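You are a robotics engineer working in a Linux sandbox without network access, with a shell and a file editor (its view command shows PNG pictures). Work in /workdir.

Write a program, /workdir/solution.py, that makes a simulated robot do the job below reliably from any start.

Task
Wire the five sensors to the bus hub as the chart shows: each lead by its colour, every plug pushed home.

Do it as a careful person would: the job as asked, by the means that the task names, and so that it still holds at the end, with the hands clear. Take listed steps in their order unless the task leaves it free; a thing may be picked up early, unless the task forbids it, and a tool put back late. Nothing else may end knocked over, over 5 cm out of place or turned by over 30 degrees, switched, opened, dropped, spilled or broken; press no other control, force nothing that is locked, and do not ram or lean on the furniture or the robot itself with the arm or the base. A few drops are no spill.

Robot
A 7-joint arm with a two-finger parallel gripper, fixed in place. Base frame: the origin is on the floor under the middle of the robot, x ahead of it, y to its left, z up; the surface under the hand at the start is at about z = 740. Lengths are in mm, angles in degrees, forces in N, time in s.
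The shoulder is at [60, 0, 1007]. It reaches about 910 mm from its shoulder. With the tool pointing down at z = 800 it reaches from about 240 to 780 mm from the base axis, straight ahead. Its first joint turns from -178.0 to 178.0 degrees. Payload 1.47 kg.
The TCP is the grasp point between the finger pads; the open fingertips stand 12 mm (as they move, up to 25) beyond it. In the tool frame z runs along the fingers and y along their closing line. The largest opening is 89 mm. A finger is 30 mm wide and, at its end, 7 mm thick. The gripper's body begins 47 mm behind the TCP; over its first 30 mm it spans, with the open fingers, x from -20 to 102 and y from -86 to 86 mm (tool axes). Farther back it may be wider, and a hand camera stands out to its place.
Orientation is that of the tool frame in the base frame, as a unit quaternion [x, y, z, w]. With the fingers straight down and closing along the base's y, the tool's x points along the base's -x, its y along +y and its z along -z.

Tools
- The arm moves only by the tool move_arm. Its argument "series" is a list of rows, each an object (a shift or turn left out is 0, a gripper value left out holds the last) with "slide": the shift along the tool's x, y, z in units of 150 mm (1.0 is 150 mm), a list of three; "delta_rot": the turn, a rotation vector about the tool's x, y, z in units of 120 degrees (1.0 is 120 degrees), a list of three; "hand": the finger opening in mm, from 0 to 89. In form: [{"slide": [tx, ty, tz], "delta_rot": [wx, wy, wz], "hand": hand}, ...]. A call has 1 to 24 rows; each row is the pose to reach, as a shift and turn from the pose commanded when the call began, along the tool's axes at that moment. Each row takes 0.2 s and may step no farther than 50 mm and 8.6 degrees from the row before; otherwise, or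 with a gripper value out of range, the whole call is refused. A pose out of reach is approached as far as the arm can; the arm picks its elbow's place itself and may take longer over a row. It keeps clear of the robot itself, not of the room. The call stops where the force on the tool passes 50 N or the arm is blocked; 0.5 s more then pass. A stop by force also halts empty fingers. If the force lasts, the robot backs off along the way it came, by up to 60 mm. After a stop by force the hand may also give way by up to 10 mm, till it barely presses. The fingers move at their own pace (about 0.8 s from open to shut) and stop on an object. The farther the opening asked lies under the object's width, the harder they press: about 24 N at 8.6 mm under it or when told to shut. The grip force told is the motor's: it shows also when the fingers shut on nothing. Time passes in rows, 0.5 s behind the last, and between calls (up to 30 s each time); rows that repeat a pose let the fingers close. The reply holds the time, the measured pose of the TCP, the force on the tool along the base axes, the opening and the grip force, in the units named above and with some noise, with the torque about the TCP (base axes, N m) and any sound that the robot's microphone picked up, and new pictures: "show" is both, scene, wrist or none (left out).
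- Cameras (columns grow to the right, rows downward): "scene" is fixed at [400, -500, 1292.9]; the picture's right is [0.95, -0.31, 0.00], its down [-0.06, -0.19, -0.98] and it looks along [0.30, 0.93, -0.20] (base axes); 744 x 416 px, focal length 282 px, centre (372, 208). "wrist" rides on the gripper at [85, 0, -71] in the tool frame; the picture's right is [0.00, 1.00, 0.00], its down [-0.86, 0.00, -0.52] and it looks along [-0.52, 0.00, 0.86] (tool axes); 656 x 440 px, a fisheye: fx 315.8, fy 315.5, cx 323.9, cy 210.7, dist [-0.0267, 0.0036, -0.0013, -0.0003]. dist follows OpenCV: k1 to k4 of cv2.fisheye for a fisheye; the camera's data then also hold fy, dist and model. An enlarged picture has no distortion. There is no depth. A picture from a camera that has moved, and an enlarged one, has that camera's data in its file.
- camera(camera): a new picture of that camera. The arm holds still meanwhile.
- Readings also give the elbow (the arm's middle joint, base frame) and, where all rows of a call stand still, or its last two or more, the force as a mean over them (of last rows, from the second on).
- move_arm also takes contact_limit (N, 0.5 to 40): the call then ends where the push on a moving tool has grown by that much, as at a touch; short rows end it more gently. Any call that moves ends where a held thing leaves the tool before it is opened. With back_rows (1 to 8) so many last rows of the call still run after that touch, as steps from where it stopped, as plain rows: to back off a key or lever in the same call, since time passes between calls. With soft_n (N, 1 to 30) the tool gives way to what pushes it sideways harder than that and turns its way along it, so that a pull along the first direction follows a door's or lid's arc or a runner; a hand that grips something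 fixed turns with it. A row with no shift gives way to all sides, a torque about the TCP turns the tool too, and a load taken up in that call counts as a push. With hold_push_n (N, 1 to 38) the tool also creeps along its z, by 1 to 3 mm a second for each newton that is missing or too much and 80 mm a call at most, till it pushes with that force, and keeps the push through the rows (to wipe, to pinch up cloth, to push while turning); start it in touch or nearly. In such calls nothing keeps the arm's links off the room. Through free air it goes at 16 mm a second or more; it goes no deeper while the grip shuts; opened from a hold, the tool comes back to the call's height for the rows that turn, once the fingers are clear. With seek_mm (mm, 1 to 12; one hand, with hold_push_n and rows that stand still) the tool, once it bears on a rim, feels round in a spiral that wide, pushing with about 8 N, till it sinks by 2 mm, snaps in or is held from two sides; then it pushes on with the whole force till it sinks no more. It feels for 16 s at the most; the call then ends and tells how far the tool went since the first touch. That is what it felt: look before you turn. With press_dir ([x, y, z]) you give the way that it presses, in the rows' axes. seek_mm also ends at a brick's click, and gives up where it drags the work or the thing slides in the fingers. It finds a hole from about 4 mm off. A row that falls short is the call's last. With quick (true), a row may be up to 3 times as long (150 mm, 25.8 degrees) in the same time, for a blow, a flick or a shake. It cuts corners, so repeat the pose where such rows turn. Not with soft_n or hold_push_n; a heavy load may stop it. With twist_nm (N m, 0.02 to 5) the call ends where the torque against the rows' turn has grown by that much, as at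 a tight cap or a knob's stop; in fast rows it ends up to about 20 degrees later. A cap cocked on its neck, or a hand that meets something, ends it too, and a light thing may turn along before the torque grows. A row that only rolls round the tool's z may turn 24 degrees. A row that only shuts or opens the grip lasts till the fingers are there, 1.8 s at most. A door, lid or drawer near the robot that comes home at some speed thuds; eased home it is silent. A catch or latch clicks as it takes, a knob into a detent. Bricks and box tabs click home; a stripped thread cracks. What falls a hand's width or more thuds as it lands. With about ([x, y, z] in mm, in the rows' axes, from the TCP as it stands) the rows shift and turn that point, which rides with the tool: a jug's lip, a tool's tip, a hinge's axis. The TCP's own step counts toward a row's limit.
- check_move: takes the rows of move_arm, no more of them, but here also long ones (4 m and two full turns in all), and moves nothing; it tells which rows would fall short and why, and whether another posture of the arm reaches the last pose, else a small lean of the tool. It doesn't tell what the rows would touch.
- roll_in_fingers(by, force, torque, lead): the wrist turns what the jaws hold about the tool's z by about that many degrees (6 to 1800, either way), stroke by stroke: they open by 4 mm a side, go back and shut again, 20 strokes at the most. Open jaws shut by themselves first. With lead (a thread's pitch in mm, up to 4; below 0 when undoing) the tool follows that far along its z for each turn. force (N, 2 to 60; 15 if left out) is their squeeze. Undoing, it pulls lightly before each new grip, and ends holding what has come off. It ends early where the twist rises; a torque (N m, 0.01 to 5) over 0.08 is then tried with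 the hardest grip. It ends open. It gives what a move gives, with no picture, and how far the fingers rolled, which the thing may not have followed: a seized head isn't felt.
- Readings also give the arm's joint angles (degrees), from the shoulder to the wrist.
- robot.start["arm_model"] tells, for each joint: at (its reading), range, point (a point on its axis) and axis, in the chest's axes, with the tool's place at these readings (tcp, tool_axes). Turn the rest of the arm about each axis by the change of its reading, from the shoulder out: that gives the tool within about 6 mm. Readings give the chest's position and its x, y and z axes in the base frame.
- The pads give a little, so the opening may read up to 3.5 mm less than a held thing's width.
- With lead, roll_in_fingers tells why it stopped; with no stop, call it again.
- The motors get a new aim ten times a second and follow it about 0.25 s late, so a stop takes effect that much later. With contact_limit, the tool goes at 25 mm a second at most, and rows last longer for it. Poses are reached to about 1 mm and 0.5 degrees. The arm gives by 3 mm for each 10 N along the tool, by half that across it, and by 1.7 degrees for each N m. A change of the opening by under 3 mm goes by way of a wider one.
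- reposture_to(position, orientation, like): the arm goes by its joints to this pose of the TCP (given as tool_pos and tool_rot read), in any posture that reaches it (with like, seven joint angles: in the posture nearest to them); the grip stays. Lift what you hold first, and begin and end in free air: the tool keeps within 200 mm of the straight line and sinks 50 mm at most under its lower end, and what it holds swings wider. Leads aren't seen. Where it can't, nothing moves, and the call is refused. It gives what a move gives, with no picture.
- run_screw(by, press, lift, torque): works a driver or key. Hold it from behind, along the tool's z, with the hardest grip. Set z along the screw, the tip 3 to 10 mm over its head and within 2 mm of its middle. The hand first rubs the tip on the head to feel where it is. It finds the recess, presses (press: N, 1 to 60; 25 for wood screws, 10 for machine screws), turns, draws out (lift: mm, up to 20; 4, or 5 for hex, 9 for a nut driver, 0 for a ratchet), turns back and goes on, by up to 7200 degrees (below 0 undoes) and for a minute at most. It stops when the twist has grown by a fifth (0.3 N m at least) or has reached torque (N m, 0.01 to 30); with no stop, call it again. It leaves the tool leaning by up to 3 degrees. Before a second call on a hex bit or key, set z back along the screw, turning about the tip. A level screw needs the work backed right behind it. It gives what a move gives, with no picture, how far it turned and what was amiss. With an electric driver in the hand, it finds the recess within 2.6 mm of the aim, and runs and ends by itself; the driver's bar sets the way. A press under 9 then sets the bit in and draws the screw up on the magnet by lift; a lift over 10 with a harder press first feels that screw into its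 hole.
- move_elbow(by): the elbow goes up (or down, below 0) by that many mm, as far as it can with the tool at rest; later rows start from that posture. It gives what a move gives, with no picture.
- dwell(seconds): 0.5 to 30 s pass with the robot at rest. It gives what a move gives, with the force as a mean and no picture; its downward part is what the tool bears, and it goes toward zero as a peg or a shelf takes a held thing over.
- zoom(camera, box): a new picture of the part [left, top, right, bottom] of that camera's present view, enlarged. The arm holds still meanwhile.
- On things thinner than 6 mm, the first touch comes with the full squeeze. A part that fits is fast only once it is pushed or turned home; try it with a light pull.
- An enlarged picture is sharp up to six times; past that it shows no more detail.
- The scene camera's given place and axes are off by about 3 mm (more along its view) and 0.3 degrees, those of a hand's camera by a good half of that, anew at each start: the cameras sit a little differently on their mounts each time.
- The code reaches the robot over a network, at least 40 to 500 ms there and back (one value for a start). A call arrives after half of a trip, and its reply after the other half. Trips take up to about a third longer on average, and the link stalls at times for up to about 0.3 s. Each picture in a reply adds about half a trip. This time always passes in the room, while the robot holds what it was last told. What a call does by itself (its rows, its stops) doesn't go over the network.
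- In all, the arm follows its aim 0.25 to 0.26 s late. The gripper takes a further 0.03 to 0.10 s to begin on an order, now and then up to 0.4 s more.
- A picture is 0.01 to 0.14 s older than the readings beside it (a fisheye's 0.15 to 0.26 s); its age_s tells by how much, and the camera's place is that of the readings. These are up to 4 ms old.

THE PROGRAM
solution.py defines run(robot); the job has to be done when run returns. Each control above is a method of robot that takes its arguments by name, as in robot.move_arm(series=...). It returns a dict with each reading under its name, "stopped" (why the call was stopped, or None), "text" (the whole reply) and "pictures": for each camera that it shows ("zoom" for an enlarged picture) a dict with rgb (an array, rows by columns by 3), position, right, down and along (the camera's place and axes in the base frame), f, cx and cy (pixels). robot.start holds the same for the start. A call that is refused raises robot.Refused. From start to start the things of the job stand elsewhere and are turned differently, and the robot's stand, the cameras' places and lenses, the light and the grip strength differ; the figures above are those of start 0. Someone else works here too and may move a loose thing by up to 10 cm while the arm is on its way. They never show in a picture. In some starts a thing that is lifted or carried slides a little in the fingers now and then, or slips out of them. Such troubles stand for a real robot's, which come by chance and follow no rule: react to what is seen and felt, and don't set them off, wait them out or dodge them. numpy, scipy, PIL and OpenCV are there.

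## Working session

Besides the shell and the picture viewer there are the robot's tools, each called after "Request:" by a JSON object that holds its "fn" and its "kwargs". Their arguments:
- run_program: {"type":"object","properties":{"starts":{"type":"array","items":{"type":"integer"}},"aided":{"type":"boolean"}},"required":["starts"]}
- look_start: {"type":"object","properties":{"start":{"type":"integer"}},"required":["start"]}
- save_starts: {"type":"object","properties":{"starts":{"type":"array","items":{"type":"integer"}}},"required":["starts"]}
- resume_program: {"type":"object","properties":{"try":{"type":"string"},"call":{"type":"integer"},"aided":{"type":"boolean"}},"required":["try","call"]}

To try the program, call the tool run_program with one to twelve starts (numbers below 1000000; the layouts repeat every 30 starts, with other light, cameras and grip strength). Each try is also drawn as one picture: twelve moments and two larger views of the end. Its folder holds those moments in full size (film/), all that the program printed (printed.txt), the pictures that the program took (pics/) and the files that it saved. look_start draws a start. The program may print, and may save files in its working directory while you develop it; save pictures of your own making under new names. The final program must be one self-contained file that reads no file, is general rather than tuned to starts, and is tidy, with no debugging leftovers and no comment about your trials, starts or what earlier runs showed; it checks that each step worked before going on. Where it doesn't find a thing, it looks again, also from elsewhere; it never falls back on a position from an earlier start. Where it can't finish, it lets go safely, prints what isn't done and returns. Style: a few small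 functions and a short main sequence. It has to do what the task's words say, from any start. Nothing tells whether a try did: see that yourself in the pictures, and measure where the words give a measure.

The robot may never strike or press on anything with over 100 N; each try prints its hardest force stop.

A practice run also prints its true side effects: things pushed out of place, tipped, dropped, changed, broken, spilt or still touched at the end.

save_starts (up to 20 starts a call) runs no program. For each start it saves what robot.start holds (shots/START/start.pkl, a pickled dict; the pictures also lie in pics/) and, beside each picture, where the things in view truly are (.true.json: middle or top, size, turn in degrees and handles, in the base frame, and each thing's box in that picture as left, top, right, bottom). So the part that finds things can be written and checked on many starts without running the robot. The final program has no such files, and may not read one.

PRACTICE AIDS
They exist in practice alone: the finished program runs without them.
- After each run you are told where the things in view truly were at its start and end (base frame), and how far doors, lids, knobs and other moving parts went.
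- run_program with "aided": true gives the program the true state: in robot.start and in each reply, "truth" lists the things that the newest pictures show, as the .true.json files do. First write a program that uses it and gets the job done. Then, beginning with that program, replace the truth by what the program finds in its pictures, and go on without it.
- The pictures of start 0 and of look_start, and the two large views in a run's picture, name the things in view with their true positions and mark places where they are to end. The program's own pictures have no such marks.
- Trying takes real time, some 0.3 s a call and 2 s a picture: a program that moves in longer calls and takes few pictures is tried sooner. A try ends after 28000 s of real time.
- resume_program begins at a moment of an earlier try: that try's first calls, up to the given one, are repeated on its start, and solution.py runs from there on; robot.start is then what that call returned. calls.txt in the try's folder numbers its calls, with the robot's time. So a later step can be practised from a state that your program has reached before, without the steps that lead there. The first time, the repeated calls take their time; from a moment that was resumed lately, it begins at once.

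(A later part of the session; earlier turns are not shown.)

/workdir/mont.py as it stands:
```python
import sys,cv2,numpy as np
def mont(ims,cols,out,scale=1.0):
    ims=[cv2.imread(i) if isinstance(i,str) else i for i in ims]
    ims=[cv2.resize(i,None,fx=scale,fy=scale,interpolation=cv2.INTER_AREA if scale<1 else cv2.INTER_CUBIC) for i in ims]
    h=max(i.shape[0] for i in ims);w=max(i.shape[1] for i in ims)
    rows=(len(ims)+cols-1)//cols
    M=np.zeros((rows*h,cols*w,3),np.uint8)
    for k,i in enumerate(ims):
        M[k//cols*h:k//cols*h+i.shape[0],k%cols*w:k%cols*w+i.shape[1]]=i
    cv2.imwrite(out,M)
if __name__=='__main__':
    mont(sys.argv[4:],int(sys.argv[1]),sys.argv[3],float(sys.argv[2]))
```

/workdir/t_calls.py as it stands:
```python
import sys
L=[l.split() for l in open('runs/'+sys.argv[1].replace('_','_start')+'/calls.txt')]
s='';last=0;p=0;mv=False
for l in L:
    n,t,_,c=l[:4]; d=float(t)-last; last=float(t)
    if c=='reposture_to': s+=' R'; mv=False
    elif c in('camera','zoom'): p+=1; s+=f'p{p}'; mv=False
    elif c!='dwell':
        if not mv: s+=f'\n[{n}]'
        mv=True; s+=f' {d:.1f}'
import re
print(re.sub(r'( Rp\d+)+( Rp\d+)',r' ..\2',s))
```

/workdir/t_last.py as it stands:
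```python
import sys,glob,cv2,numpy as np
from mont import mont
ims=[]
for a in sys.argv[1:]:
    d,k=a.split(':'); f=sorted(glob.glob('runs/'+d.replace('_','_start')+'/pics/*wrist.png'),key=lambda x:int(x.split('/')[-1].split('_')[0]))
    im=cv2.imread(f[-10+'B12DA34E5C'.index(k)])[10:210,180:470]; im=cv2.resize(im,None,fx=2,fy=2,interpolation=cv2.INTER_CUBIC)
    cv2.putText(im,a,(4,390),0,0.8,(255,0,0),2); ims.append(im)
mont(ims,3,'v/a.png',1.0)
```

Request:
{"fn": "run_program", "kwargs": {"starts": [51000,51001,51002,51005,51012,51013,51014,51015,51016,51017]}}

```text
start 51000: the program ran to its end; ended at 1029 s after 460 calls; force stops 0; side effects: none; picture: runs/036_start51000/film.png
truly, at the start (base frame, mm): red lead middle [203.0, 510.0, 742.0]; red plug middle [234.0, 636.0, 746.0], turned -24.0 degrees; red plug middle [278.0, 617.0, 746.0], turned -24.0 degrees; yellow lead middle [436.0, 204.0, 742.0]; yellow plug middle [453.0, 333.0, 746.0], turned -18.0 degrees; yellow plug middle [499.0, 318.0, 746.0], turned -18.0 degrees; green lead middle [411.0, 351.0, 742.0]; green plug middle [494.0, 450.0, 746.0], turned -51.0 degrees; green plug middle [525.0, 413.0, 746.0], turned -51.0 degrees; blue lead middle [161.0, 605.0, 742.0]; blue plug middle [183.0, 733.0, 746.0], turned -20.0 degrees; blue plug middle [228.0, 716.0, 746.0], turned -20.0 degrees; black lead middle [344.0, 405.0, 742.0]; black plug middle [397.0, 524.0, 746.0], turned -35.0 degrees; black plug middle [437.0, 497.0, 746.0], turned -35.0 degrees
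truly, at the end (base frame, mm): red lead middle [202.0, 580.0, 754.0]; red plug middle [260.0, 698.0, 772.0], turned -45.0 degrees; red plug middle [317.0, 642.0, 772.0], turned -45.0 degrees; yellow lead middle [355.0, 451.0, 756.0]; yellow plug middle [342.0, 617.0, 772.0], turned -45.0 degrees; yellow plug middle [522.0, 437.0, 772.0], turned -45.0 degrees; green lead middle [208.0, 588.0, 757.0]; green plug middle [211.0, 748.0, 772.0], turned -45.0 degrees; green plug middle [366.0, 592.0, 772.0], turned -45.0 degrees; blue lead middle [404.0, 401.0, 757.0]; blue plug middle [391.0, 568.0, 772.0], turned -45.0 degrees; blue plug middle [571.0, 387.0, 772.0], turned -45.0 degrees; black lead middle [353.0, 429.0, 753.0]; black plug middle [416.0, 543.0, 772.0], turned -45.0 degrees; black plug middle [472.0, 486.0, 772.0], turned -45.0 degrees
All ten plugs are home.

start 51001: the program ran to its end; ended at 1055 s after 467 calls; force stops 0; side effects: none; picture: runs/036_start51001/film.png
truly, at the start (base frame, mm): red lead middle [197.0, 545.0, 742.0]; red plug middle [296.0, 629.0, 746.0], turned -61.0 degrees; red plug middle [320.0, 587.0, 746.0], turned -61.0 degrees; yellow lead middle [432.0, 321.0, 742.0]; yellow plug middle [548.0, 380.0, 746.0], turned -74.0 degrees; yellow plug middle [561.0, 334.0, 746.0], turned -74.0 degrees; green lead middle [338.0, 356.0, 742.0]; green plug middle [431.0, 446.0, 746.0], turned -56.0 degrees; green plug middle [457.0, 406.0, 746.0], turned -56.0 degrees; blue lead middle [98.0, 613.0, 742.0]; blue plug middle [147.0, 734.0, 746.0], turned -33.0 degrees; blue plug middle [187.0, 708.0, 746.0], turned -33.0 degrees; black lead middle [249.0, 427.0, 742.0]; black plug middle [333.0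, 526.0, 746.0], turned -51.0 degrees; black plug middle [363.0, 488.0, 746.0], turned -51.0 degrees
truly, at the end (base frame, mm): red lead middle [202.0, 580.0, 754.0]; red plug middle [260.0, 699.0, 772.0], turned -45.0 degrees; red plug middle [317.0, 642.0, 772.0], turned -45.0 degrees; yellow lead middle [355.0, 451.0, 757.0]; yellow plug middle [341.0, 617.0, 772.0], turned -45.0 degrees; yellow plug middle [522.0, 437.0, 772.0], turned -45.0 degrees; green lead middle [208.0, 587.0, 757.0]; green plug middle [211.0, 748.0, 772.0], turned -45.0 degrees; green plug middle [366.0, 592.0, 772.0], turned -45.0 degrees; blue lead middle [403.0, 401.0, 757.0]; blue plug middle [391.0, 568.0, 772.0], turned -45.0 degrees; blue plug middle [571.0, 387.0, 772.0], turned -45.0 degrees; black lead middle [355.0, 426.0, 753.0]; black plug middle [416.0, 543.0, 772.0], turned -45.0 degrees; black plug middle [472.0, 486.0, 772.0], turned -45.0 degrees
All ten plugs are home.

start 51002: the program ran to its end; ended at 1435 s after 605 calls; force stops 0; side effects: none; picture: runs/036_start51002/film.png
truly, at the start (base frame, mm): red lead middle [248.0, 485.0, 742.0]; red plug middle [285.0, 610.0, 746.0], turned -26.0 degrees; red plug middle [327.0, 588.0, 746.0], turned -28.0 degrees; yellow lead middle [447.0, 160.0, 742.0]; yellow plug middle [475.0, 286.0, 746.0], turned -23.0 degrees; yellow plug middle [519.0, 268.0, 746.0], turned -23.0 degrees; green lead middle [338.0, 407.0, 742.0]; green plug middle [456.0, 460.0, 746.0], turned -76.0 degrees; green plug middle [467.0, 414.0, 746.0], turned -76.0 degrees; blue lead middle [88.0, 524.0, 742.0]; blue plug middle [178.0, 618.0, 746.0], turned -54.0 degrees; blue plug middle [205.0, 579.0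, 746.0], turned -54.0 degrees; black lead middle [295.0, 458.0, 744.0]; black plug middle [392.0, 544.0, 746.0], turned -57.0 degrees; black plug middle [416.0, 507.0, 746.0], turned -60.0 degrees
truly, at the end (base frame, mm): red lead middle [233.0, 549.0, 754.0]; red plug middle [296.0, 663.0, 772.0], turned -45.0 degrees; red plug middle [352.0, 607.0, 772.0], turned -45.0 degrees; yellow lead middle [389.0, 416.0, 756.0]; yellow plug middle [377.0, 582.0, 772.0], turned -45.0 degrees; yellow plug middle [557.0, 402.0, 772.0], turned -45.0 degrees; green lead middle [242.0, 554.0, 756.0]; green plug middle [246.0, 713.0, 772.0], turned -45.0 degrees; green plug middle [402.0, 557.0, 772.0], turned -45.0 degrees; blue lead middle [439.0, 366.0, 757.0]; blue plug middle [426.0, 532.0, 772.0], turned -45.0 degrees; blue plug middle [607.0, 352.0, 772.0], turned -45.0 degrees; black lead middle [386.0, 397.0, 754.0]; black plug middle [451.0, 508.0, 772.0], turned -45.0 degrees; black plug middle [507.0, 451.0, 772.0], turned -45.0 degrees
All ten plugs are home.

start 51005: the program ran to its end; ended at 1285 s after 607 calls; force stops 0; side effects: none; picture: runs/036_start51005/film.png
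truly, at the start (base frame, mm): red lead middle [207.0, 441.0, 743.0]; red plug middle [228.0, 569.0, 746.0], turned -22.0 degrees; red plug middle [274.0, 552.0, 746.0], turned -17.0 degrees; yellow lead middle [328.0, 207.0, 741.0]; yellow plug middle [378.0, 326.0, 746.0], turned -34.0 degrees; yellow plug middle [418.0, 300.0, 746.0], turned -34.0 degrees; green lead middle [321.0, 387.0, 742.0]; green plug middle [419.0, 472.0, 746.0], turned -60.0 degrees; green plug middle [443.0, 431.0, 746.0], turned -60.0 degrees; blue lead middle [77.0, 623.0, 742.0]; blue plug middle [137.0, 738.0, 746.0], turned -38.0 degrees; blue plug middle [175.0, 708.0, 746.0], turned -38.0 degrees; black lead middle [251.0, 478.0, 744.0]; black plug middle [361.0, 527.0, 746.0], turned -43.0 degrees
truly, at the end (base frame, mm): red lead middle [200.0, 589.0, 772.0]; red plug middle [317.0, 642.0, 772.0], turned 135.0 degrees; red plug middle [260.0, 699.0, 772.0], turned 135.0 degrees; yellow lead middle [355.0, 451.0, 755.0]; yellow plug middle [342.0, 617.0, 772.0], turned -45.0 degrees; yellow plug middle [522.0, 437.0, 772.0], turned -45.0 degrees; green lead middle [206.0, 590.0, 756.0]; green plug middle [211.0, 748.0, 772.0], turned -44.0 degrees; green plug middle [366.0, 593.0, 772.0], turned -45.0 degrees; blue lead middle [403.0, 401.0, 759.0]; blue plug middle [391.0, 568.0, 772.0], turned -45.0 degrees; blue plug middle [571.0, 387.0, 772.0], turned -45.0 degrees; black lead middle [352.0, 430.0, 763.0]; black plug middle [416.0, 543.0, 772.0], turned -38.0 degrees; black plug middle [472.0, 486.0, 772.0], turned 75.0 degrees
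The red plug for port 1 didn't go in at this attempt.
All ten plugs are home.

start 51012: the program ran to its end; ended at 1025 s after 563 calls; force stops 0; side effects: none; picture: runs/036_start51012/film.png
truly, at the start (base frame, mm): red lead middle [240.0, 492.0, 742.0]; red plug middle [319.0, 595.0, 746.0], turned -48.0 degrees; red plug middle [351.0, 559.0, 746.0], turned -48.0 degrees; yellow lead middle [309.0, 221.0, 741.0]; yellow plug middle [420.0, 271.0, 746.0], turned -74.0 degrees; yellow plug middle [437.0, 256.0, 746.0], turned -71.0 degrees; green lead middle [333.0, 318.0, 742.0]; green plug middle [400.0, 425.0, 746.0], turned -52.0 degrees; green plug middle [440.0, 396.0, 746.0], turned -41.0 degrees; blue lead middle [115.0, 566.0, 742.0]; blue plug middle [229.0, 628.0, 746.0], turned -72.0 degrees; blue plug middle [244.0, 583.0, 746.0], turned -72.0 degrees; black lead middle [354.0, 396.0, 743.0]; black plug middle [441.0, 498.0, 746.0], turned -48.0 degrees; black plug middle [465.0, 455.0, 746.0], turned -46.0 degrees
truly, at the end (base frame, mm): red lead middle [237.0, 544.0, 754.0]; red plug middle [296.0, 663.0, 772.0], turned -45.0 degrees; red plug middle [352.0, 607.0, 772.0], turned -45.0 degrees; yellow lead middle [390.0, 416.0, 755.0]; yellow plug middle [377.0, 582.0, 772.0], turned -45.0 degrees; yellow plug middle [557.0, 402.0, 772.0], turned -45.0 degrees; green lead middle [243.0, 553.0, 757.0]; green plug middle [246.0, 713.0, 772.0], turned -45.0 degrees; green plug middle [402.0, 557.0, 772.0], turned -45.0 degrees; blue lead middle [439.0, 365.0, 759.0]; blue plug middle [426.0, 532.0, 772.0], turned -45.0 degrees; blue plug middle [607.0, 352.0, 772.0], turned -45.0 degrees; black lead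 middle [394.0, 387.0, 756.0]; black plug middle [451.0, 508.0, 772.0], turned -45.0 degrees; black plug middle [508.0, 451.0, 772.0], turned -54.0 degrees
The yellow plug for port 2 didn't go in at this attempt.
All ten plugs are home.

start 51013: the program ran to its end; ended at 1243 s after 508 calls; force stops 0; side effects: none; picture: runs/036_start51013/film.png
truly, at the start (base frame, mm): red lead middle [284.0, 327.0, 742.0]; red plug middle [317.0, 452.0, 746.0], turned -25.0 degrees; red plug middle [360.0, 432.0, 746.0], turned -25.0 degrees; yellow lead middle [399.0, 189.0, 742.0]; yellow plug middle [476.0, 293.0, 746.0], turned -47.0 degrees; yellow plug middle [509.0, 258.0, 746.0], turned -47.0 degrees; green lead middle [448.0, 234.0, 747.0]; green plug middle [529.0, 331.0, 746.0], turned -50.0 degrees; green plug middle [560.0, 295.0, 746.0], turned -50.0 degrees; blue lead middle [202.0, 454.0, 742.0]; blue plug middle [243.0, 577.0, 746.0], turned -29.0 degrees; blue plug middle [285.0, 554.0, 746.0], turned -29.0 degrees; black lead middle [382.0, 371.0, 742.0]; black plug middle [439.0, 488.0, 746.0], turned -37.0 degrees; black plug middle [478.0, 459.0, 746.0], turned -37.0 degrees; orange brush block middle [117.0, 647.0, 777.0], turned -45.0 degrees
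truly, at the end (base frame, mm): red lead middle [304.0, 478.0, 754.0]; red plug middle [366.0, 593.0, 772.0], turned -45.0 degrees; red plug middle [423.0, 536.0, 772.0], turned -45.0 degrees; yellow lead middle [461.0, 345.0, 756.0]; yellow plug middle [448.0, 511.0, 772.0], turned -45.0 degrees; yellow plug middle [628.0, 331.0, 772.0], turned -45.0 degrees; green lead middle [312.0, 485.0, 760.0]; green plug middle [317.0, 642.0, 772.0], turned -45.0 degrees; green plug middle [472.0, 486.0, 772.0], turned -45.0 degrees; blue lead middle [510.0, 295.0, 757.0]; blue plug middle [497.0, 462.0, 772.0], turned -45.0 degrees; blue plug middle [677.0, 281.0, 772.0], turned -45.0 degrees; black lead middle [459.0, 323.0, 754.0]; black plug middle [522.0, 437.0, 772.0], turned -45.0 degrees; black plug middle [578.0, 380.0, 772.0], turned -45.0 degrees
All ten plugs are home.

start 51014: the program ran to its end; ended at 1110 s after 546 calls; force stops 0; side effects: none; picture: runs/036_start51014/film.png
truly, at the start (base frame, mm): red lead middle [84.0, 485.0, 742.0]; red plug middle [201.0, 540.0, 746.0], turned -75.0 degrees; red plug middle [214.0, 494.0, 746.0], turned -75.0 degrees; yellow lead middle [402.0, 250.0, 742.0]; yellow plug middle [501.0, 330.0, 746.0], turned -61.0 degrees; yellow plug middle [528.0, 289.0, 746.0], turned -64.0 degrees; green lead middle [295.0, 282.0, 742.0]; green plug middle [366.0, 394.0, 746.0], turned -34.0 degrees; green plug middle [392.0, 361.0, 746.0], turned -45.0 degrees; blue lead middle [197.0, 500.0, 742.0]; blue plug middle [192.0, 630.0, 746.0], turned -9.0 degrees; blue plug middle [240.0, 623.0, 746.0], turned -8.0 degrees; black lead middle [264.0, 397.0, 742.0]; black plug middle [327.0, 511.0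, 746.0], turned -40.0 degrees; black plug middle [364.0, 480.0, 746.0], turned -40.0 degrees
truly, at the end (base frame, mm): red lead middle [167.0, 544.0, 754.0]; red plug middle [225.0, 663.0, 772.0], turned -45.0 degrees; red plug middle [281.0, 607.0, 772.0], turned -45.0 degrees; yellow lead middle [319.0, 415.0, 757.0]; yellow plug middle [306.0, 582.0, 772.0], turned -45.0 degrees; yellow plug middle [486.0, 402.0, 772.0], turned -45.0 degrees; green lead middle [173.0, 552.0, 757.0]; green plug middle [175.0, 713.0, 772.0], turned -45.0 degrees; green plug middle [331.0, 557.0, 772.0], turned -45.0 degrees; blue lead middle [368.0, 366.0, 757.0]; blue plug middle [356.0, 532.0, 772.0], turned -45.0 degrees; blue plug middle [536.0, 352.0, 772.0], turned -45.0 degrees; black lead middle [320.0, 391.0, 753.0]; black plug middle [380.0, 508.0, 772.0], turned -45.0 degrees; black plug middle [437.0, 451.0, 772.0], turned -45.0 degrees
Something was heard to fall.
All ten plugs are home.

start 51015: the program ran to its end; ended at 1404 s after 706 calls; force stops 0; side effects: none; picture: runs/036_start51015/film.png
truly, at the start (base frame, mm): red lead middle [194.0, 476.0, 742.0]; red plug middle [224.0, 602.0, 746.0], turned -24.0 degrees; red plug middle [268.0, 583.0, 746.0], turned -24.0 degrees; yellow lead middle [305.0, 318.0, 743.0]; yellow plug middle [427.0, 368.0, 746.0], turned -76.0 degrees; yellow plug middle [432.0, 322.0, 746.0], turned -73.0 degrees; green lead middle [268.0, 351.0, 743.0]; green plug middle [346.0, 455.0, 746.0], turned -48.0 degrees; green plug middle [379.0, 419.0, 746.0], turned -49.0 degrees; blue lead middle [-3.0, 550.0, 742.0]; blue plug middle [89.0, 642.0, 746.0], turned -56.0 degrees; blue plug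 middle [116.0, 602.0, 746.0], turned -56.0 degrees; black lead middle [185.0, 397.0, 743.0]; black plug middle [256.0, 505.0, 746.0], turned -44.0 degrees; black plug middle [292.0, 472.0, 746.0], turned -44.0 degrees
truly, at the end (base frame, mm): red lead middle [163.0, 548.0, 753.0]; red plug middle [225.0, 663.0, 772.0], turned -45.0 degrees; red plug middle [281.0, 607.0, 772.0], turned -45.0 degrees; yellow lead middle [325.0, 413.0, 756.0]; yellow plug middle [486.0, 402.0, 772.0], turned 135.0 degrees; yellow plug middle [306.0, 582.0, 772.0], turned 135.0 degrees; green lead middle [172.0, 553.0, 758.0]; green plug middle [175.0, 713.0, 772.0], turned -45.0 degrees; green plug middle [331.0, 557.0, 772.0], turned -45.0 degrees; blue lead middle [368.0, 366.0, 758.0]; blue plug middle [356.0, 532.0, 772.0], turned -45.0 degrees; blue plug middle [536.0, 352.0, 772.0], turned -45.0 degrees; black lead middle [318.0, 393.0, 754.0]; black plug middle [380.0, 508.0, 772.0], turned -45.0 degrees; black plug middle [437.0, 451.0, 772.0], turned -45.0 degrees
The yellow plug for port 2 didn't go in at this attempt.
The yellow plug for port 2 didn't go in at this attempt.
The yellow lead didn't get to its lane at this attempt.
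All ten plugs are home.

start 51016: the program ran to its end; ended at 1014 s after 507 calls; force stops 0; side effects: none; picture: runs/036_start51016/film.png
truly, at the start (base frame, mm): red lead middle [258.0, 436.0, 744.0]; red plug middle [336.0, 539.0, 746.0], turned -47.0 degrees; red plug middle [369.0, 504.0, 746.0], turned -46.0 degrees; yellow lead middle [532.0, 151.0, 742.0]; yellow plug middle [568.0, 275.0, 746.0], turned -26.0 degrees; yellow plug middle [611.0, 254.0, 746.0], turned -26.0 degrees; green lead middle [400.0, 202.0, 742.0]; green plug middle [462.0, 316.0, 746.0], turned -39.0 degrees; green plug middle [500.0, 286.0, 746.0], turned -39.0 degrees; blue lead middle [201.0, 439.0, 742.0]; blue plug middle [241.0, 566.0, 746.0], turned -27.0 degrees; blue plug middle [275.0, 540.0, 746.0], turned -29.0 degrees; black lead middle [341.0, 286.0, 742.0]; black plug middle [409.0, 396.0, 746.0], turned -42.0 degrees; black plug middle [445.0, 364.0, 746.0], turned -42.0 degrees; orange brush block middle [117.0, 647.0, 777.0], turned -45.0 degrees
truly, at the end (base frame, mm): red lead middle [308.0, 473.0, 754.0]; red plug middle [366.0, 593.0, 772.0], turned -45.0 degrees; red plug middle [423.0, 536.0, 772.0], turned -45.0 degrees; yellow lead middle [461.0, 345.0, 757.0]; yellow plug middle [448.0, 511.0, 772.0], turned -45.0 degrees; yellow plug middle [628.0, 331.0, 772.0], turned -45.0 degrees; green lead middle [314.0, 481.0, 758.0]; green plug middle [317.0, 642.0, 772.0], turned -45.0 degrees; green plug middle [472.0, 486.0, 772.0], turned -45.0 degrees; blue lead middle [509.0, 295.0, 756.0]; blue plug middle [497.0, 462.0, 772.0], turned -45.0 degrees; blue plug middle [677.0, 281.0, 772.0], turned -45.0 degrees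; black lead middle [461.0, 321.0, 753.0]; black plug middle [522.0, 437.0, 772.0], turned -45.0 degrees; black plug middle [578.0, 380.0, 772.0], turned -45.0 degrees
All ten plugs are home.

start 51017: the program ran to its end; ended at 947 s after 476 calls; force stops 0; side effects: none; picture: runs/036_start51017/film.png
truly, at the start (base frame, mm): red lead middle [182.0, 494.0, 742.0]; red plug middle [297.0, 554.0, 746.0], turned -73.0 degrees; red plug middle [311.0, 508.0, 746.0], turned -73.0 degrees; yellow lead middle [446.0, 193.0, 742.0]; yellow plug middle [554.0, 266.0, 746.0], turned -67.0 degrees; yellow plug middle [573.0, 222.0, 746.0], turned -67.0 degrees; green lead middle [348.0, 239.0, 743.0]; green plug middle [450.0, 317.0, 746.0], turned -61.0 degrees; green plug middle [475.0, 276.0, 746.0], turned -64.0 degrees; blue lead middle [79.0, 605.0, 742.0]; blue plug middle [197.0, 665.0, 746.0], turned -83.0 degrees; blue plug middle [203.0, 617.0, 746.0], turned -83.0 degrees; black lead middle [358.0, 319.0, 743.0]; black plug middle [407.0, 440.0, 746.0], turned -32.0 degrees; black plug middle [448.0, 413.0, 746.0], turned -32.0 degrees; yellow sensor frame middle [719.0, -175.0, 786.0], turned 45.0 degrees
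truly, at the end (base frame, mm): red lead middle [233.0, 477.0, 754.0]; red plug middle [296.0, 593.0, 772.0], turned -45.0 degrees; red plug middle [352.0, 536.0, 772.0], turned -45.0 degrees; yellow lead middle [393.0, 342.0, 755.0]; yellow plug middle [377.0, 511.0, 772.0], turned -44.0 degrees; yellow plug middle [557.0, 331.0, 772.0], turned -45.0 degrees; green lead middle [244.0, 481.0, 757.0]; green plug middle [246.0, 642.0, 772.0], turned -45.0 degrees; green plug middle [402.0, 486.0, 772.0], turned -45.0 degrees; blue lead middle [443.0, 292.0, 756.0]; blue plug middle [426.0, 462.0, 772.0], turned -45.0 degrees; blue plug middle [607.0, 281.0, 772.0], turned -45.0 degrees; black lead middle [407.0, 338.0, 756.0]; black plug middle [451.0, 437.0, 772.0], turned 135.0 degrees; black plug middle [508.0, 380.0, 772.0], turned 135.0 degrees
All ten plugs are home.
```

```bash
cd /workdir && python t_last.py 036_51005:5 036_51005:C 036_51005:1 036_51012:C 036_51014:3 036_51015:2 && python t_calls.py 036_51014 | cut -c1-150
```

```text
p1 .. Rp8p9
[25] 1.8 .. Rp14 R
[42] 1.3 1.1 2.3 1.1 2.8 1.1 1.9 15.2 18.1 19.9 1.3 1.7 1.3 8.9 .. Rp21
[77] 1.5 1.1 2.3 1.2 1.1 3.1 1.6 3.6 3.7 1.1 2.5 1.5 1.3 1.7 4.4 1.1 1.4 1.7 8.1 .. Rp24
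[105] 1.7 1.1 2.3 3.1 1.9 3.6 2.4 1.1 2.5 1.3 1.3 1.9 2.0 1.1 1.3 2.5 8.1 .. Rp32 R
[147] 1.3 2.3 2.9 1.1 1.5 15.2 2.8 20.2 1.8 1.7 1.4 8.9 .. Rp39
[180] 2.2 1.1 2.4 1.1 1.1 1.1 3.1 1.3 3.4 10.6 1.1 1.1 1.1 2.5 1.3 1.4 1.6 4.1 1.1 1.3 2.4 8.2 .. Rp42
[211] 1.5 1.1 1.1 2.4 3.3 1.3 3.4 4.1 1.1 2.5 1.3 1.3 1.9 1.9 1.1 1.4 1.7 8.2 .. Rp50 R
[254] 1.3 1.1 1.2 2.3 1.1 3.0 1.1 1.5 15.2 16.5 20.0 1.9 1.7 1.3 8.8 .. Rp57 R
[291] 1.3 1.1 2.3 1.2 1.1 3.0 1.1 1.5 15.2 4.9 20.2 1.3 1.7 1.3 8.9 .. Rp64
[327] 2.2 1.2 1.1 1.1 2.3 1.1 1.1 1.1 3.1 1.6 3.4 3.5 2.5 1.3 1.3 2.0 2.0 1.1 1.5 1.8 8.5 .. Rp67
[357] 1.5 1.1 1.1 2.3 1.1 3.1 1.6 3.3 3.4 1.2 2.5 1.3 1.3 1.9 2.0 1.1 1.3 1.7 9.1 .. Rp75
[400] 1.6 1.1 2.4 1.1 1.1 1.1 3.1 1.5 3.4 10.0 1.1 2.5 1.3 1.2 1.9 2.0 1.1 1.3 1.7 8.2 .. Rp79
[432] 1.6 2.3 1.8 1.1 3.2 1.5 3.4 4.4 1.1 2.6 1.3 1.3 1.9 2.0 1.1 1.7 1.8 8.5 .. Rp85
[468] 1.5 1.1 2.3 1.1 1.1 3.1 1.5 3.4 10.9 2.5 1.4 1.3 1.9 2.0 1.1 1.3 1.7 8.2 .. Rp88
[495] 1.6 1.1 1.1 2.3 3.1 1.5 3.4 3.9 1.1 2.5 1.3 1.4 1.9 1.9 1.1 1.8 1.7 8.1 .. Rp99
[546] 2.1
```

View /workdir/v/a.png

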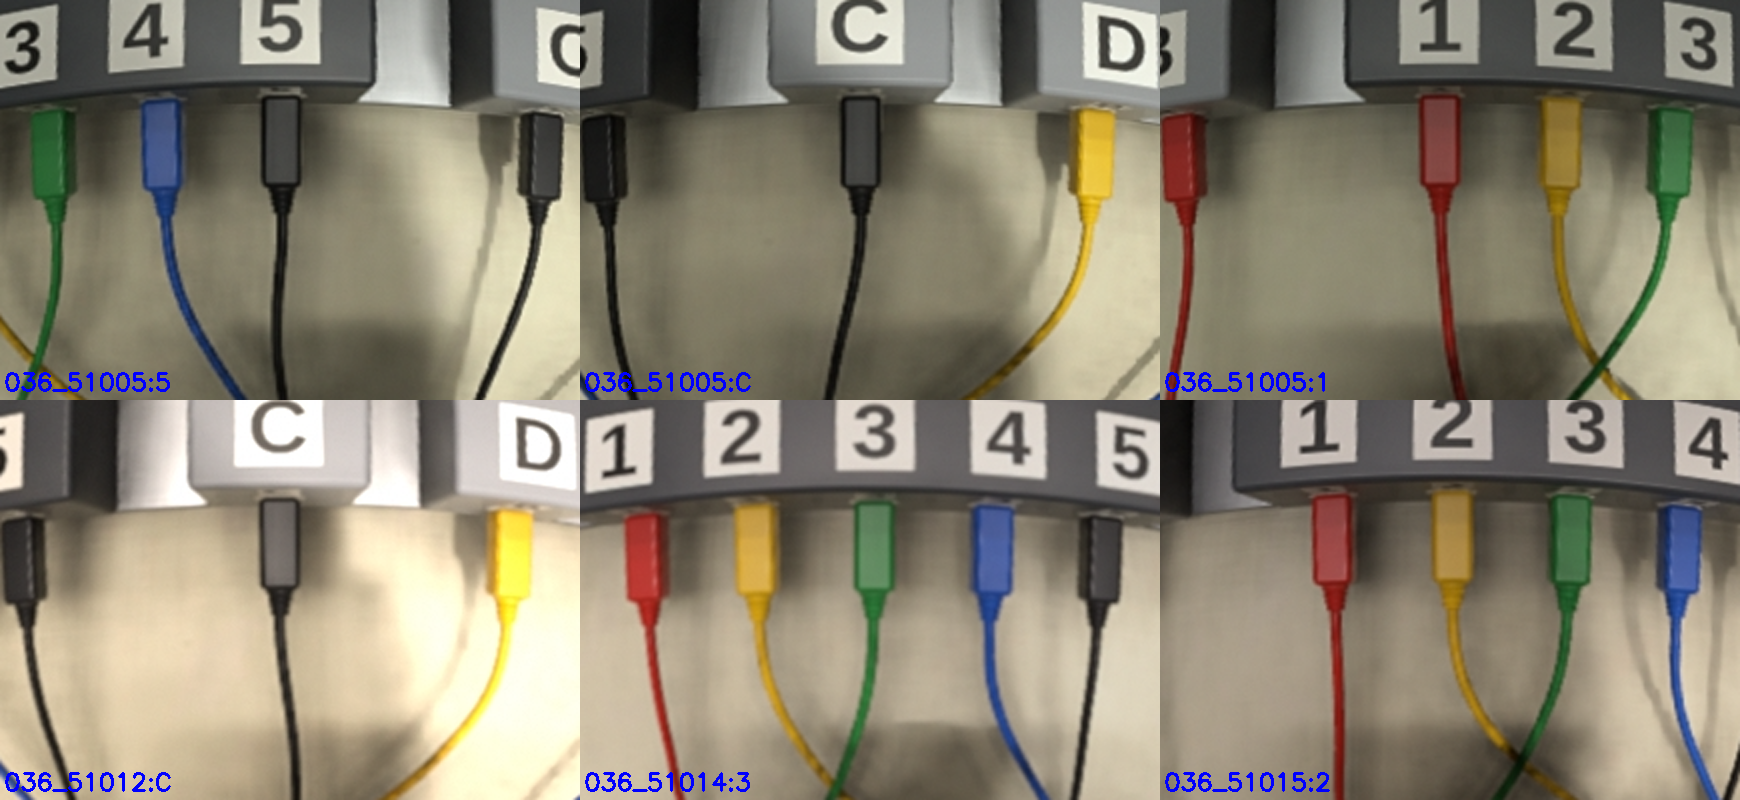

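Request:
{"fn": "run_program", "kwargs": {"starts": [51003,51004,51006,51007,51008,51009,51010,51011,51018,51019]}}

```text
start 51003: the program ran to its end; ended at 1229 s after 529 calls; force stops 0; side effects: none; picture: runs/037_start51003/film.png
truly, at the start (base frame, mm): red lead middle [405.0, 246.0, 742.0]; red plug middle [532.0, 274.0, 746.0], turned -88.0 degrees; red plug middle [533.0, 226.0, 746.0], turned -88.0 degrees; yellow lead middle [310.0, -38.0, 742.0]; yellow plug middle [439.0, -48.0, 746.0], turned -105.0 degrees; yellow plug middle [427.0, -94.0, 746.0], turned -105.0 degrees; green lead middle [348.0, 41.0, 742.0]; green plug middle [475.0, 70.0, 746.0], turned -88.0 degrees; green plug middle [476.0, 22.0, 746.0], turned -88.0 degrees; blue lead middle [378.0, 380.0, 742.0]; blue plug middle [507.0, 395.0, 746.0], turned -94.0 degrees; blue plug middle [504.0, 347.0, 746.0], turned -94.0 degrees; black lead middle [424.0, 172.0, 742.0]; black plug middle [554.0, 179.0, 746.0], turned -98.0 degrees; black plug middle [547.0, 131.0, 746.0], turned -98.0 degrees; orange brush block middle [440.0, 525.0, 777.0], turned -90.0 degrees
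truly, at the end (base frame, mm): red lead middle [452.0, 268.0, 754.0]; red plug middle [578.0, 310.0, 772.0], turned -90.0 degrees; red plug middle [578.0, 230.0, 772.0], turned -90.0 degrees; yellow lead middle [470.0, 68.0, 757.0]; yellow plug middle [578.0, 195.0, 772.0], turned -90.0 degrees; yellow plug middle [578.0, -60.0, 772.0], turned -90.0 degrees; green lead middle [463.0, 268.0, 758.0]; green plug middle [578.0, 380.0, 772.0], turned -90.0 degrees; green plug middle [578.0, 160.0, 772.0], turned -90.0 degrees; blue lead middle [469.0, -2.0, 756.0]; blue plug middle [578.0, 125.0, 772.0], turned -90.0 degrees; blue plug middle [578.0, -130.0, 772.0], turned -90.0 degrees; black lead middle [453.0, 47.0, 753.0]; black plug middle [578.0, 90.0, 772.0], turned -90.0 degrees; black plug middle [578.0, 10.0, 772.0], turned -90.0 degrees
The green lead didn't get to its lane at this attempt.
The green lead didn't get to its lane at this attempt.
All ten plugs are home.

start 51004: the program ran to its end; ended at 1096 s after 531 calls; force stops 0; side effects: none; picture: runs/037_start51004/film.png
truly, at the start (base frame, mm): red lead middle [267.0, 273.0, 742.0]; red plug middle [298.0, 399.0, 746.0], turned -25.0 degrees; red plug middle [342.0, 378.0, 746.0], turned -25.0 degrees; yellow lead middle [529.0, 132.0, 742.0]; yellow plug middle [604.0, 238.0, 746.0], turned -46.0 degrees; yellow plug middle [638.0, 204.0, 746.0], turned -46.0 degrees; green lead middle [420.0, 241.0, 742.0]; green plug middle [498.0, 345.0, 746.0], turned -47.0 degrees; green plug middle [530.0, 310.0, 746.0], turned -47.0 degrees; blue lead middle [156.0, 406.0, 742.0]; blue plug middle [211.0, 523.0, 746.0], turned -36.0 degrees; blue plug middle [250.0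, 495.0, 746.0], turned -36.0 degrees; black lead middle [337.0, 342.0, 743.0]; black plug middle [419.0, 441.0, 746.0], turned -52.0 degrees; black plug middle [449.0, 403.0, 746.0], turned -52.0 degrees; orange brush block middle [81.0, 612.0, 777.0], turned -45.0 degrees
truly, at the end (base frame, mm): red lead middle [274.0, 437.0, 754.0]; red plug middle [331.0, 557.0, 772.0], turned -45.0 degrees; red plug middle [387.0, 501.0, 772.0], turned -45.0 degrees; yellow lead middle [426.0, 310.0, 756.0]; yellow plug middle [412.0, 476.0, 772.0], turned -45.0 degrees; yellow plug middle [593.0, 296.0, 772.0], turned -45.0 degrees; green lead middle [280.0, 445.0, 757.0]; green plug middle [281.0, 607.0, 772.0], turned -45.0 degrees; green plug middle [437.0, 451.0, 772.0], turned -45.0 degrees; blue lead middle [474.0, 260.0, 757.0]; blue plug middle [462.0, 426.0, 772.0], turned -45.0 degrees; blue plug middle [642.0, 246.0, 772.0], turned -45.0 degrees; black lead middle [429.0, 284.0, 753.0]; black plug middle [486.0, 402.0, 772.0], turned -45.0 degrees; black plug middle [543.0, 345.0, 772.0], turned -45.0 degrees
All ten plugs are home.

start 51006: the program ran to its end; ended at 1445 s after 657 calls; force stops 0; side effects: none; picture: runs/037_start51006/film.png
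truly, at the start (base frame, mm): red lead middle [226.0, 464.0, 742.0]; red plug middle [336.0, 533.0, 746.0], turned -69.0 degrees; red plug middle [354.0, 488.0, 746.0], turned -69.0 degrees; yellow lead middle [510.0, 241.0, 743.0]; yellow plug middle [589.0, 343.0, 746.0], turned -48.0 degrees; yellow plug middle [621.0, 307.0, 746.0], turned -48.0 degrees; green lead middle [447.0, 278.0, 743.0]; green plug middle [466.0, 406.0, 746.0], turned -17.0 degrees; green plug middle [512.0, 391.0, 746.0], turned -25.0 degrees; blue lead middle [174.0, 532.0, 742.0]; blue plug middle [243.0, 642.0, 746.0], turned -43.0 degrees; blue plug middle [278.0, 610.0, 746.0], turned -43.0 degrees; black lead middle [335.0, 377.0, 742.0]; black plug middle [413.0, 481.0, 746.0], turned -47.0 degrees; black plug middle [446.0, 446.0, 746.0], turned -47.0 degrees
truly, at the end (base frame, mm): red lead middle [272.0, 510.0, 754.0]; red plug middle [331.0, 628.0, 772.0], turned -45.0 degrees; red plug middle [387.0, 571.0, 772.0], turned -45.0 degrees; yellow lead middle [429.0, 380.0, 756.0]; yellow plug middle [412.0, 547.0, 772.0], turned -45.0 degrees; yellow plug middle [593.0, 366.0, 772.0], turned -45.0 degrees; green lead middle [277.0, 519.0, 757.0]; green plug middle [281.0, 677.0, 772.0], turned -45.0 degrees; green plug middle [437.0, 522.0, 772.0], turned -45.0 degrees; blue lead middle [474.0, 330.0, 758.0]; blue plug middle [462.0, 497.0, 772.0], turned -45.0 degrees; blue plug middle [642.0, 317.0, 772.0], turned -45.0 degrees; black lead middle [424.0, 357.0, 753.0]; black plug middle [486.0, 472.0, 772.0], turned -45.0 degrees; black plug middle [543.0, 416.0, 772.0], turned -45.0 degrees
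The green lead didn't get to its lane at this attempt.
All ten plugs are home.

start 51007: the program ran to its end; ended at 1102 s after 531 calls; force stops 0; side effects: none; picture: runs/037_start51007/film.png
truly, at the start (base frame, mm): red lead middle [285.0, 424.0, 742.0]; red plug middle [309.0, 552.0, 746.0], turned -21.0 degrees; red plug middle [354.0, 534.0, 746.0], turned -21.0 degrees; yellow lead middle [471.0, 220.0, 742.0]; yellow plug middle [558.0, 316.0, 746.0], turned -53.0 degrees; yellow plug middle [588.0, 278.0, 746.0], turned -53.0 degrees; green lead middle [258.0, 281.0, 742.0]; green plug middle [339.0, 383.0, 746.0], turned -49.0 degrees; green plug middle [370.0, 346.0, 746.0], turned -49.0 degrees; blue lead middle [159.0, 494.0, 742.0]; blue plug middle [191.0, 620.0, 746.0], turned -25.0 degrees; blue plug middle [235.0, 600.0, 746.0], turned -25.0 degrees; black lead middle [365.0, 362.0, 746.0]; black plug middle [379.0, 489.0, 746.0], turned -15.0 degrees; black plug middle [425.0, 476.0, 746.0], turned -15.0 degrees; knurled ring nut middle [4.0, 626.0, 746.0], turned -45.0 degrees
truly, at the end (base frame, mm): red lead middle [274.0, 508.0, 754.0]; red plug middle [331.0, 628.0, 772.0], turned -45.0 degrees; red plug middle [387.0, 571.0, 772.0], turned -45.0 degrees; yellow lead middle [426.0, 380.0, 755.0]; yellow plug middle [412.0, 546.0, 772.0], turned -45.0 degrees; yellow plug middle [592.0, 366.0, 772.0], turned -45.0 degrees; green lead middle [282.0, 515.0, 756.0]; green plug middle [281.0, 677.0, 772.0], turned -45.0 degrees; green plug middle [437.0, 522.0, 772.0], turned -45.0 degrees; blue lead middle [473.0, 331.0, 759.0]; blue plug middle [462.0, 497.0, 772.0], turned -45.0 degrees; blue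 plug middle [642.0, 317.0, 772.0], turned -45.0 degrees; black lead middle [424.0, 358.0, 756.0]; black plug middle [486.0, 472.0, 772.0], turned -45.0 degrees; black plug middle [543.0, 416.0, 772.0], turned -45.0 degrees
All ten plugs are home.

start 51008: the program ran to its end; ended at 977 s after 531 calls; force stops 0; side effects: none; picture: runs/037_start51008/film.png
truly, at the start (base frame, mm): red lead middle [440.0, 211.0, 743.0]; red plug middle [566.0, 186.0, 746.0], turned -117.0 degrees; red plug middle [548.0, 140.0, 746.0], turned -107.0 degrees; yellow lead middle [356.0, -217.0, 742.0]; yellow plug middle [462.0, -142.0, 746.0], turned -65.0 degrees; yellow plug middle [482.0, -186.0, 746.0], turned -65.0 degrees; green lead middle [368.0, -99.0, 742.0]; green plug middle [484.0, -40.0, 746.0], turned -74.0 degrees; green plug middle [497.0, -86.0, 746.0], turned -74.0 degrees; blue lead middle [439.0, 189.0, 744.0]; blue plug middle [530.0, 285.0, 746.0], turned -59.0 degrees; blue plug middle [556.0, 242.0, 746.0], turned -52.0 degrees; black lead middle [364.0, 2.0, 742.0]; black plug middle [477.0, 67.0, 746.0], turned -71.0 degrees; black plug middle [493.0, 21.0, 746.0], turned -71.0 degrees; orange brush block middle [440.0, 425.0, 777.0], turned -90.0 degrees
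truly, at the end (base frame, mm): red lead middle [453.0, 167.0, 754.0]; red plug middle [578.0, 210.0, 772.0], turned -90.0 degrees; red plug middle [578.0, 130.0, 772.0], turned -90.0 degrees; yellow lead middle [470.0, -32.0, 756.0]; yellow plug middle [578.0, 95.0, 772.0], turned -90.0 degrees; yellow plug middle [578.0, -160.0, 772.0], turned -90.0 degrees; green lead middle [463.0, 169.0, 758.0]; green plug middle [578.0, 280.0, 772.0], turned -90.0 degrees; green plug middle [578.0, 60.0, 772.0], turned -90.0 degrees; blue lead middle [469.0, -101.0, 756.0]; blue plug middle [578.0, 25.0, 772.0], turned -90.0 degrees; blue plug middle [578.0, -230.0, 772.0], turned -90.0 degrees; black lead middle [453.0, -48.0, 753.0]; black plug middle [578.0, -10.0, 772.0], turned -90.0 degrees; black plug middle [578.0, -90.0, 772.0], turned -90.0 degrees
All ten plugs are home.

start 51009: the program ran to its end; ended at 1008 s after 485 calls; force stops 0; side effects: none; picture: runs/037_start51009/film.png
truly, at the start (base frame, mm): red lead middle [279.0, 343.0, 742.0]; red plug middle [332.0, 464.0, 746.0], turned -32.0 degrees; red plug middle [366.0, 434.0, 746.0], turned -35.0 degrees; yellow lead middle [467.0, 204.0, 742.0]; yellow plug middle [566.0, 289.0, 746.0], turned -60.0 degrees; yellow plug middle [590.0, 247.0, 746.0], turned -60.0 degrees; green lead middle [320.0, 231.0, 742.0]; green plug middle [431.0, 298.0, 746.0], turned -69.0 degrees; green plug middle [448.0, 253.0, 746.0], turned -69.0 degrees; blue lead middle [144.0, 507.0, 742.0]; blue plug middle [226.0, 607.0, 746.0], turned -50.0 degrees; blue plug middle [257.0, 571.0, 746.0], turned -50.0 degrees; black lead middle [359.0, 311.0, 743.0]; black plug middle [460.0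, 395.0, 746.0], turned -58.0 degrees; black plug middle [481.0, 352.0, 746.0], turned -66.0 degrees
truly, at the end (base frame, mm): red lead middle [271.0, 439.0, 754.0]; red plug middle [331.0, 557.0, 772.0], turned -45.0 degrees; red plug middle [387.0, 501.0, 772.0], turned -45.0 degrees; yellow lead middle [426.0, 310.0, 756.0]; yellow plug middle [412.0, 476.0, 772.0], turned -45.0 degrees; yellow plug middle [592.0, 296.0, 772.0], turned -45.0 degrees; green lead middle [279.0, 446.0, 758.0]; green plug middle [281.0, 607.0, 772.0], turned -45.0 degrees; green plug middle [437.0, 451.0, 772.0], turned -45.0 degrees; blue lead middle [474.0, 259.0, 756.0]; blue plug middle [462.0, 426.0, 772.0], turned -45.0 degrees; blue plug middle [642.0, 246.0, 772.0], turned -45.0 degrees; black lead middle [424.0, 287.0, 753.0]; black plug middle [486.0, 402.0, 772.0], turned -45.0 degrees; black plug middle [543.0, 345.0, 772.0], turned -45.0 degrees
All ten plugs are home.

start 51010: the program ran to its end; ended at 1180 s after 567 calls; force stops 0; side effects: none; picture: runs/037_start51010/film.png
truly, at the start (base frame, mm): red lead middle [150.0, 541.0, 746.0]; red plug middle [253.0, 617.0, 746.0], turned -63.0 degrees; red plug middle [275.0, 575.0, 746.0], turned -63.0 degrees; yellow lead middle [414.0, 248.0, 742.0]; yellow plug middle [466.0, 367.0, 746.0], turned -34.0 degrees; yellow plug middle [506.0, 339.0, 746.0], turned -34.0 degrees; green lead middle [288.0, 391.0, 742.0]; green plug middle [385.0, 480.0, 746.0], turned -61.0 degrees; green plug middle [408.0, 438.0, 746.0], turned -61.0 degrees; blue lead middle [41.0, 498.0, 742.0]; blue plug middle [109.0, 608.0, 746.0], turned -42.0 degrees; blue plug middle [145.0, 576.0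, 746.0], turned -42.0 degrees; black lead middle [160.0, 407.0, 742.0]; black plug middle [270.0, 476.0, 746.0], turned -68.0 degrees; black plug middle [288.0, 432.0, 746.0], turned -68.0 degrees; brown stock carton middle [785.0, 311.0, 760.0], turned -42.0 degrees
truly, at the end (base frame, mm): red lead middle [161.0, 551.0, 758.0]; red plug middle [225.0, 663.0, 772.0], turned -45.0 degrees; red plug middle [281.0, 607.0, 772.0], turned -45.0 degrees; yellow lead middle [319.0, 416.0, 758.0]; yellow plug middle [306.0, 582.0, 772.0], turned -45.0 degrees; yellow plug middle [486.0, 402.0, 772.0], turned -45.0 degrees; green lead middle [175.0, 552.0, 754.0]; green plug middle [175.0, 713.0, 772.0], turned -45.0 degrees; green plug middle [331.0, 557.0, 772.0], turned -45.0 degrees; blue lead middle [367.0, 368.0, 756.0]; blue plug middle [356.0, 532.0, 772.0], turned -45.0 degrees; blue plug middle [536.0, 352.0, 772.0], turned -45.0 degrees; black lead middle [320.0, 391.0, 753.0]; black plug middle [380.0, 508.0, 772.0], turned -45.0 degrees; black plug middle [437.0, 451.0, 772.0], turned -45.0 degrees
The red plug for port 1 didn't go in at this attempt.
All ten plugs are home.

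start 51011: the program ran to its end; ended at 1115 s after 535 calls; force stops 0; side effects: none; picture: runs/037_start51011/film.png
truly, at the start (base frame, mm): red lead middle [94.0, 491.0, 744.0]; red plug middle [202.0, 567.0, 746.0], turned -55.0 degrees; red plug middle [215.0, 520.0, 746.0], turned -63.0 degrees; yellow lead middle [396.0, 230.0, 742.0]; yellow plug middle [487.0, 323.0, 746.0], turned -55.0 degrees; yellow plug middle [515.0, 284.0, 746.0], turned -55.0 degrees; green lead middle [268.0, 328.0, 742.0]; green plug middle [353.0, 427.0, 746.0], turned -51.0 degrees; green plug middle [383.0, 389.0, 746.0], turned -51.0 degrees; blue lead middle [105.0, 468.0, 743.0]; blue plug middle [97.0, 598.0, 746.0], turned -13.0 degrees; blue plug middle [146.0, 592.0, 746.0], turned -8.0 degrees; black lead middle [247.0, 436.0, 742.0]; black plug middle [312.0, 549.0, 746.0], turned -40.0 degrees; black plug middle [348.0, 518.0, 746.0], turned -40.0 degrees
truly, at the end (base frame, mm): red lead middle [162.0, 558.0, 777.0]; red plug middle [281.0, 607.0, 772.0], turned 135.0 degrees; red plug middle [225.0, 663.0, 772.0], turned 135.0 degrees; yellow lead middle [319.0, 415.0, 756.0]; yellow plug middle [306.0, 582.0, 772.0], turned -45.0 degrees; yellow plug middle [486.0, 402.0, 772.0], turned -45.0 degrees; green lead middle [170.0, 556.0, 756.0]; green plug middle [175.0, 713.0, 772.0], turned -45.0 degrees; green plug middle [331.0, 557.0, 772.0], turned -45.0 degrees; blue lead middle [369.0, 366.0, 757.0]; blue plug middle [356.0, 532.0, 772.0], turned -45.0 degrees; blue plug middle [536.0, 352.0, 772.0], turned -45.0 degrees; black lead middle [320.0, 391.0, 752.0]; black plug middle [380.0, 507.0, 772.0], turned -45.0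 degrees; black plug middle [437.0, 451.0, 772.0], turned -45.0 degrees
All ten plugs are home.

start 51018: the program ran to its end; ended at 1082 s after 531 calls; force stops 0; side effects: none; picture: runs/037_start51018/film.png
truly, at the start (base frame, mm): red lead middle [155.0, 404.0, 742.0]; red plug middle [261.0, 479.0, 746.0], turned -65.0 degrees; red plug middle [281.0, 436.0, 746.0], turned -65.0 degrees; yellow lead middle [525.0, 119.0, 742.0]; yellow plug middle [550.0, 247.0, 746.0], turned -22.0 degrees; yellow plug middle [595.0, 229.0, 746.0], turned -22.0 degrees; green lead middle [225.0, 276.0, 742.0]; green plug middle [322.0, 362.0, 746.0], turned -59.0 degrees; green plug middle [347.0, 320.0, 746.0], turned -59.0 degrees; blue lead middle [79.0, 559.0, 742.0]; blue plug middle [189.0, 628.0, 746.0], turned -68.0 degrees; blue plug middle [206.0, 584.0, 746.0], turned -68.0 degrees; black lead middle [342.0, 346.0, 743.0]; black plug middle [436.0, 416.0, 746.0], turned -46.0 degrees; black plug middle [470.0, 382.0, 746.0], turned -46.0 degrees
truly, at the end (base frame, mm): red lead middle [233.0, 477.0, 754.0]; red plug middle [296.0, 592.0, 772.0], turned -45.0 degrees; red plug middle [352.0, 536.0, 772.0], turned -45.0 degrees; yellow lead middle [390.0, 345.0, 756.0]; yellow plug middle [377.0, 511.0, 772.0], turned -45.0 degrees; yellow plug middle [557.0, 331.0, 772.0], turned -45.0 degrees; green lead middle [244.0, 482.0, 756.0]; green plug middle [246.0, 642.0, 772.0], turned -45.0 degrees; green plug middle [402.0, 486.0, 772.0], turned -45.0 degrees; blue lead middle [439.0, 295.0, 756.0]; blue plug middle [426.0, 461.0, 772.0], turned -45.0 degrees; blue plug middle [607.0, 281.0, 772.0], turned -45.0 degrees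; black lead middle [375.0, 344.0, 753.0]; black plug middle [451.0, 437.0, 772.0], turned -45.0 degrees; black plug middle [508.0, 380.0, 772.0], turned -45.0 degrees
The yellow lead didn't get to its lane at this attempt.
All ten plugs are home.

start 51019: the program ran to its end; ended at 995 s after 523 calls; force stops 0; side effects: none; picture: runs/037_start51019/film.png
truly, at the start (base frame, mm): red lead middle [182.0, 475.0, 742.0]; red plug middle [271.0, 569.0, 746.0], turned -54.0 degrees; red plug middle [299.0, 530.0, 746.0], turned -54.0 degrees; yellow lead middle [503.0, 176.0, 742.0]; yellow plug middle [550.0, 297.0, 746.0], turned -32.0 degrees; yellow plug middle [591.0, 272.0, 746.0], turned -32.0 degrees; green lead middle [361.0, 209.0, 742.0]; green plug middle [371.0, 338.0, 746.0], turned -15.0 degrees; green plug middle [418.0, 326.0, 746.0], turned -15.0 degrees; blue lead middle [112.0, 559.0, 742.0]; blue plug middle [169.0, 676.0, 746.0], turned -37.0 degrees; blue plug middle [208.0, 647.0, 746.0], turned -37.0 degrees; black lead middle [268.0, 413.0, 742.0]; black plug middle [370.0, 494.0, 746.0], turned -62.0 degrees; black plug middle [392.0, 452.0, 746.0], turned -62.0 degrees; orange brush block middle [11.0, 682.0, 777.0], turned -45.0 degrees
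truly, at the end (base frame, mm): red lead middle [202.0, 509.0, 754.0]; red plug middle [260.0, 628.0, 772.0], turned -45.0 degrees; red plug middle [317.0, 571.0, 772.0], turned -45.0 degrees; yellow lead middle [354.0, 380.0, 756.0]; yellow plug middle [342.0, 547.0, 772.0], turned -45.0 degrees; yellow plug middle [522.0, 366.0, 772.0], turned -45.0 degrees; green lead middle [208.0, 517.0, 757.0]; green plug middle [211.0, 677.0, 772.0], turned -45.0 degrees; green plug middle [366.0, 522.0, 772.0], turned -45.0 degrees; blue lead middle [404.0, 330.0, 756.0]; blue plug middle [391.0, 497.0, 772.0], turned -45.0 degrees; blue plug middle [571.0, 317.0, 772.0], turned -45.0 degrees; black lead middle [355.0, 356.0, 752.0]; black plug middle [416.0, 472.0, 772.0], turned -45.0 degrees; black plug middle [472.0, 416.0, 772.0], turned -45.0 degrees
All ten plugs are home.
```

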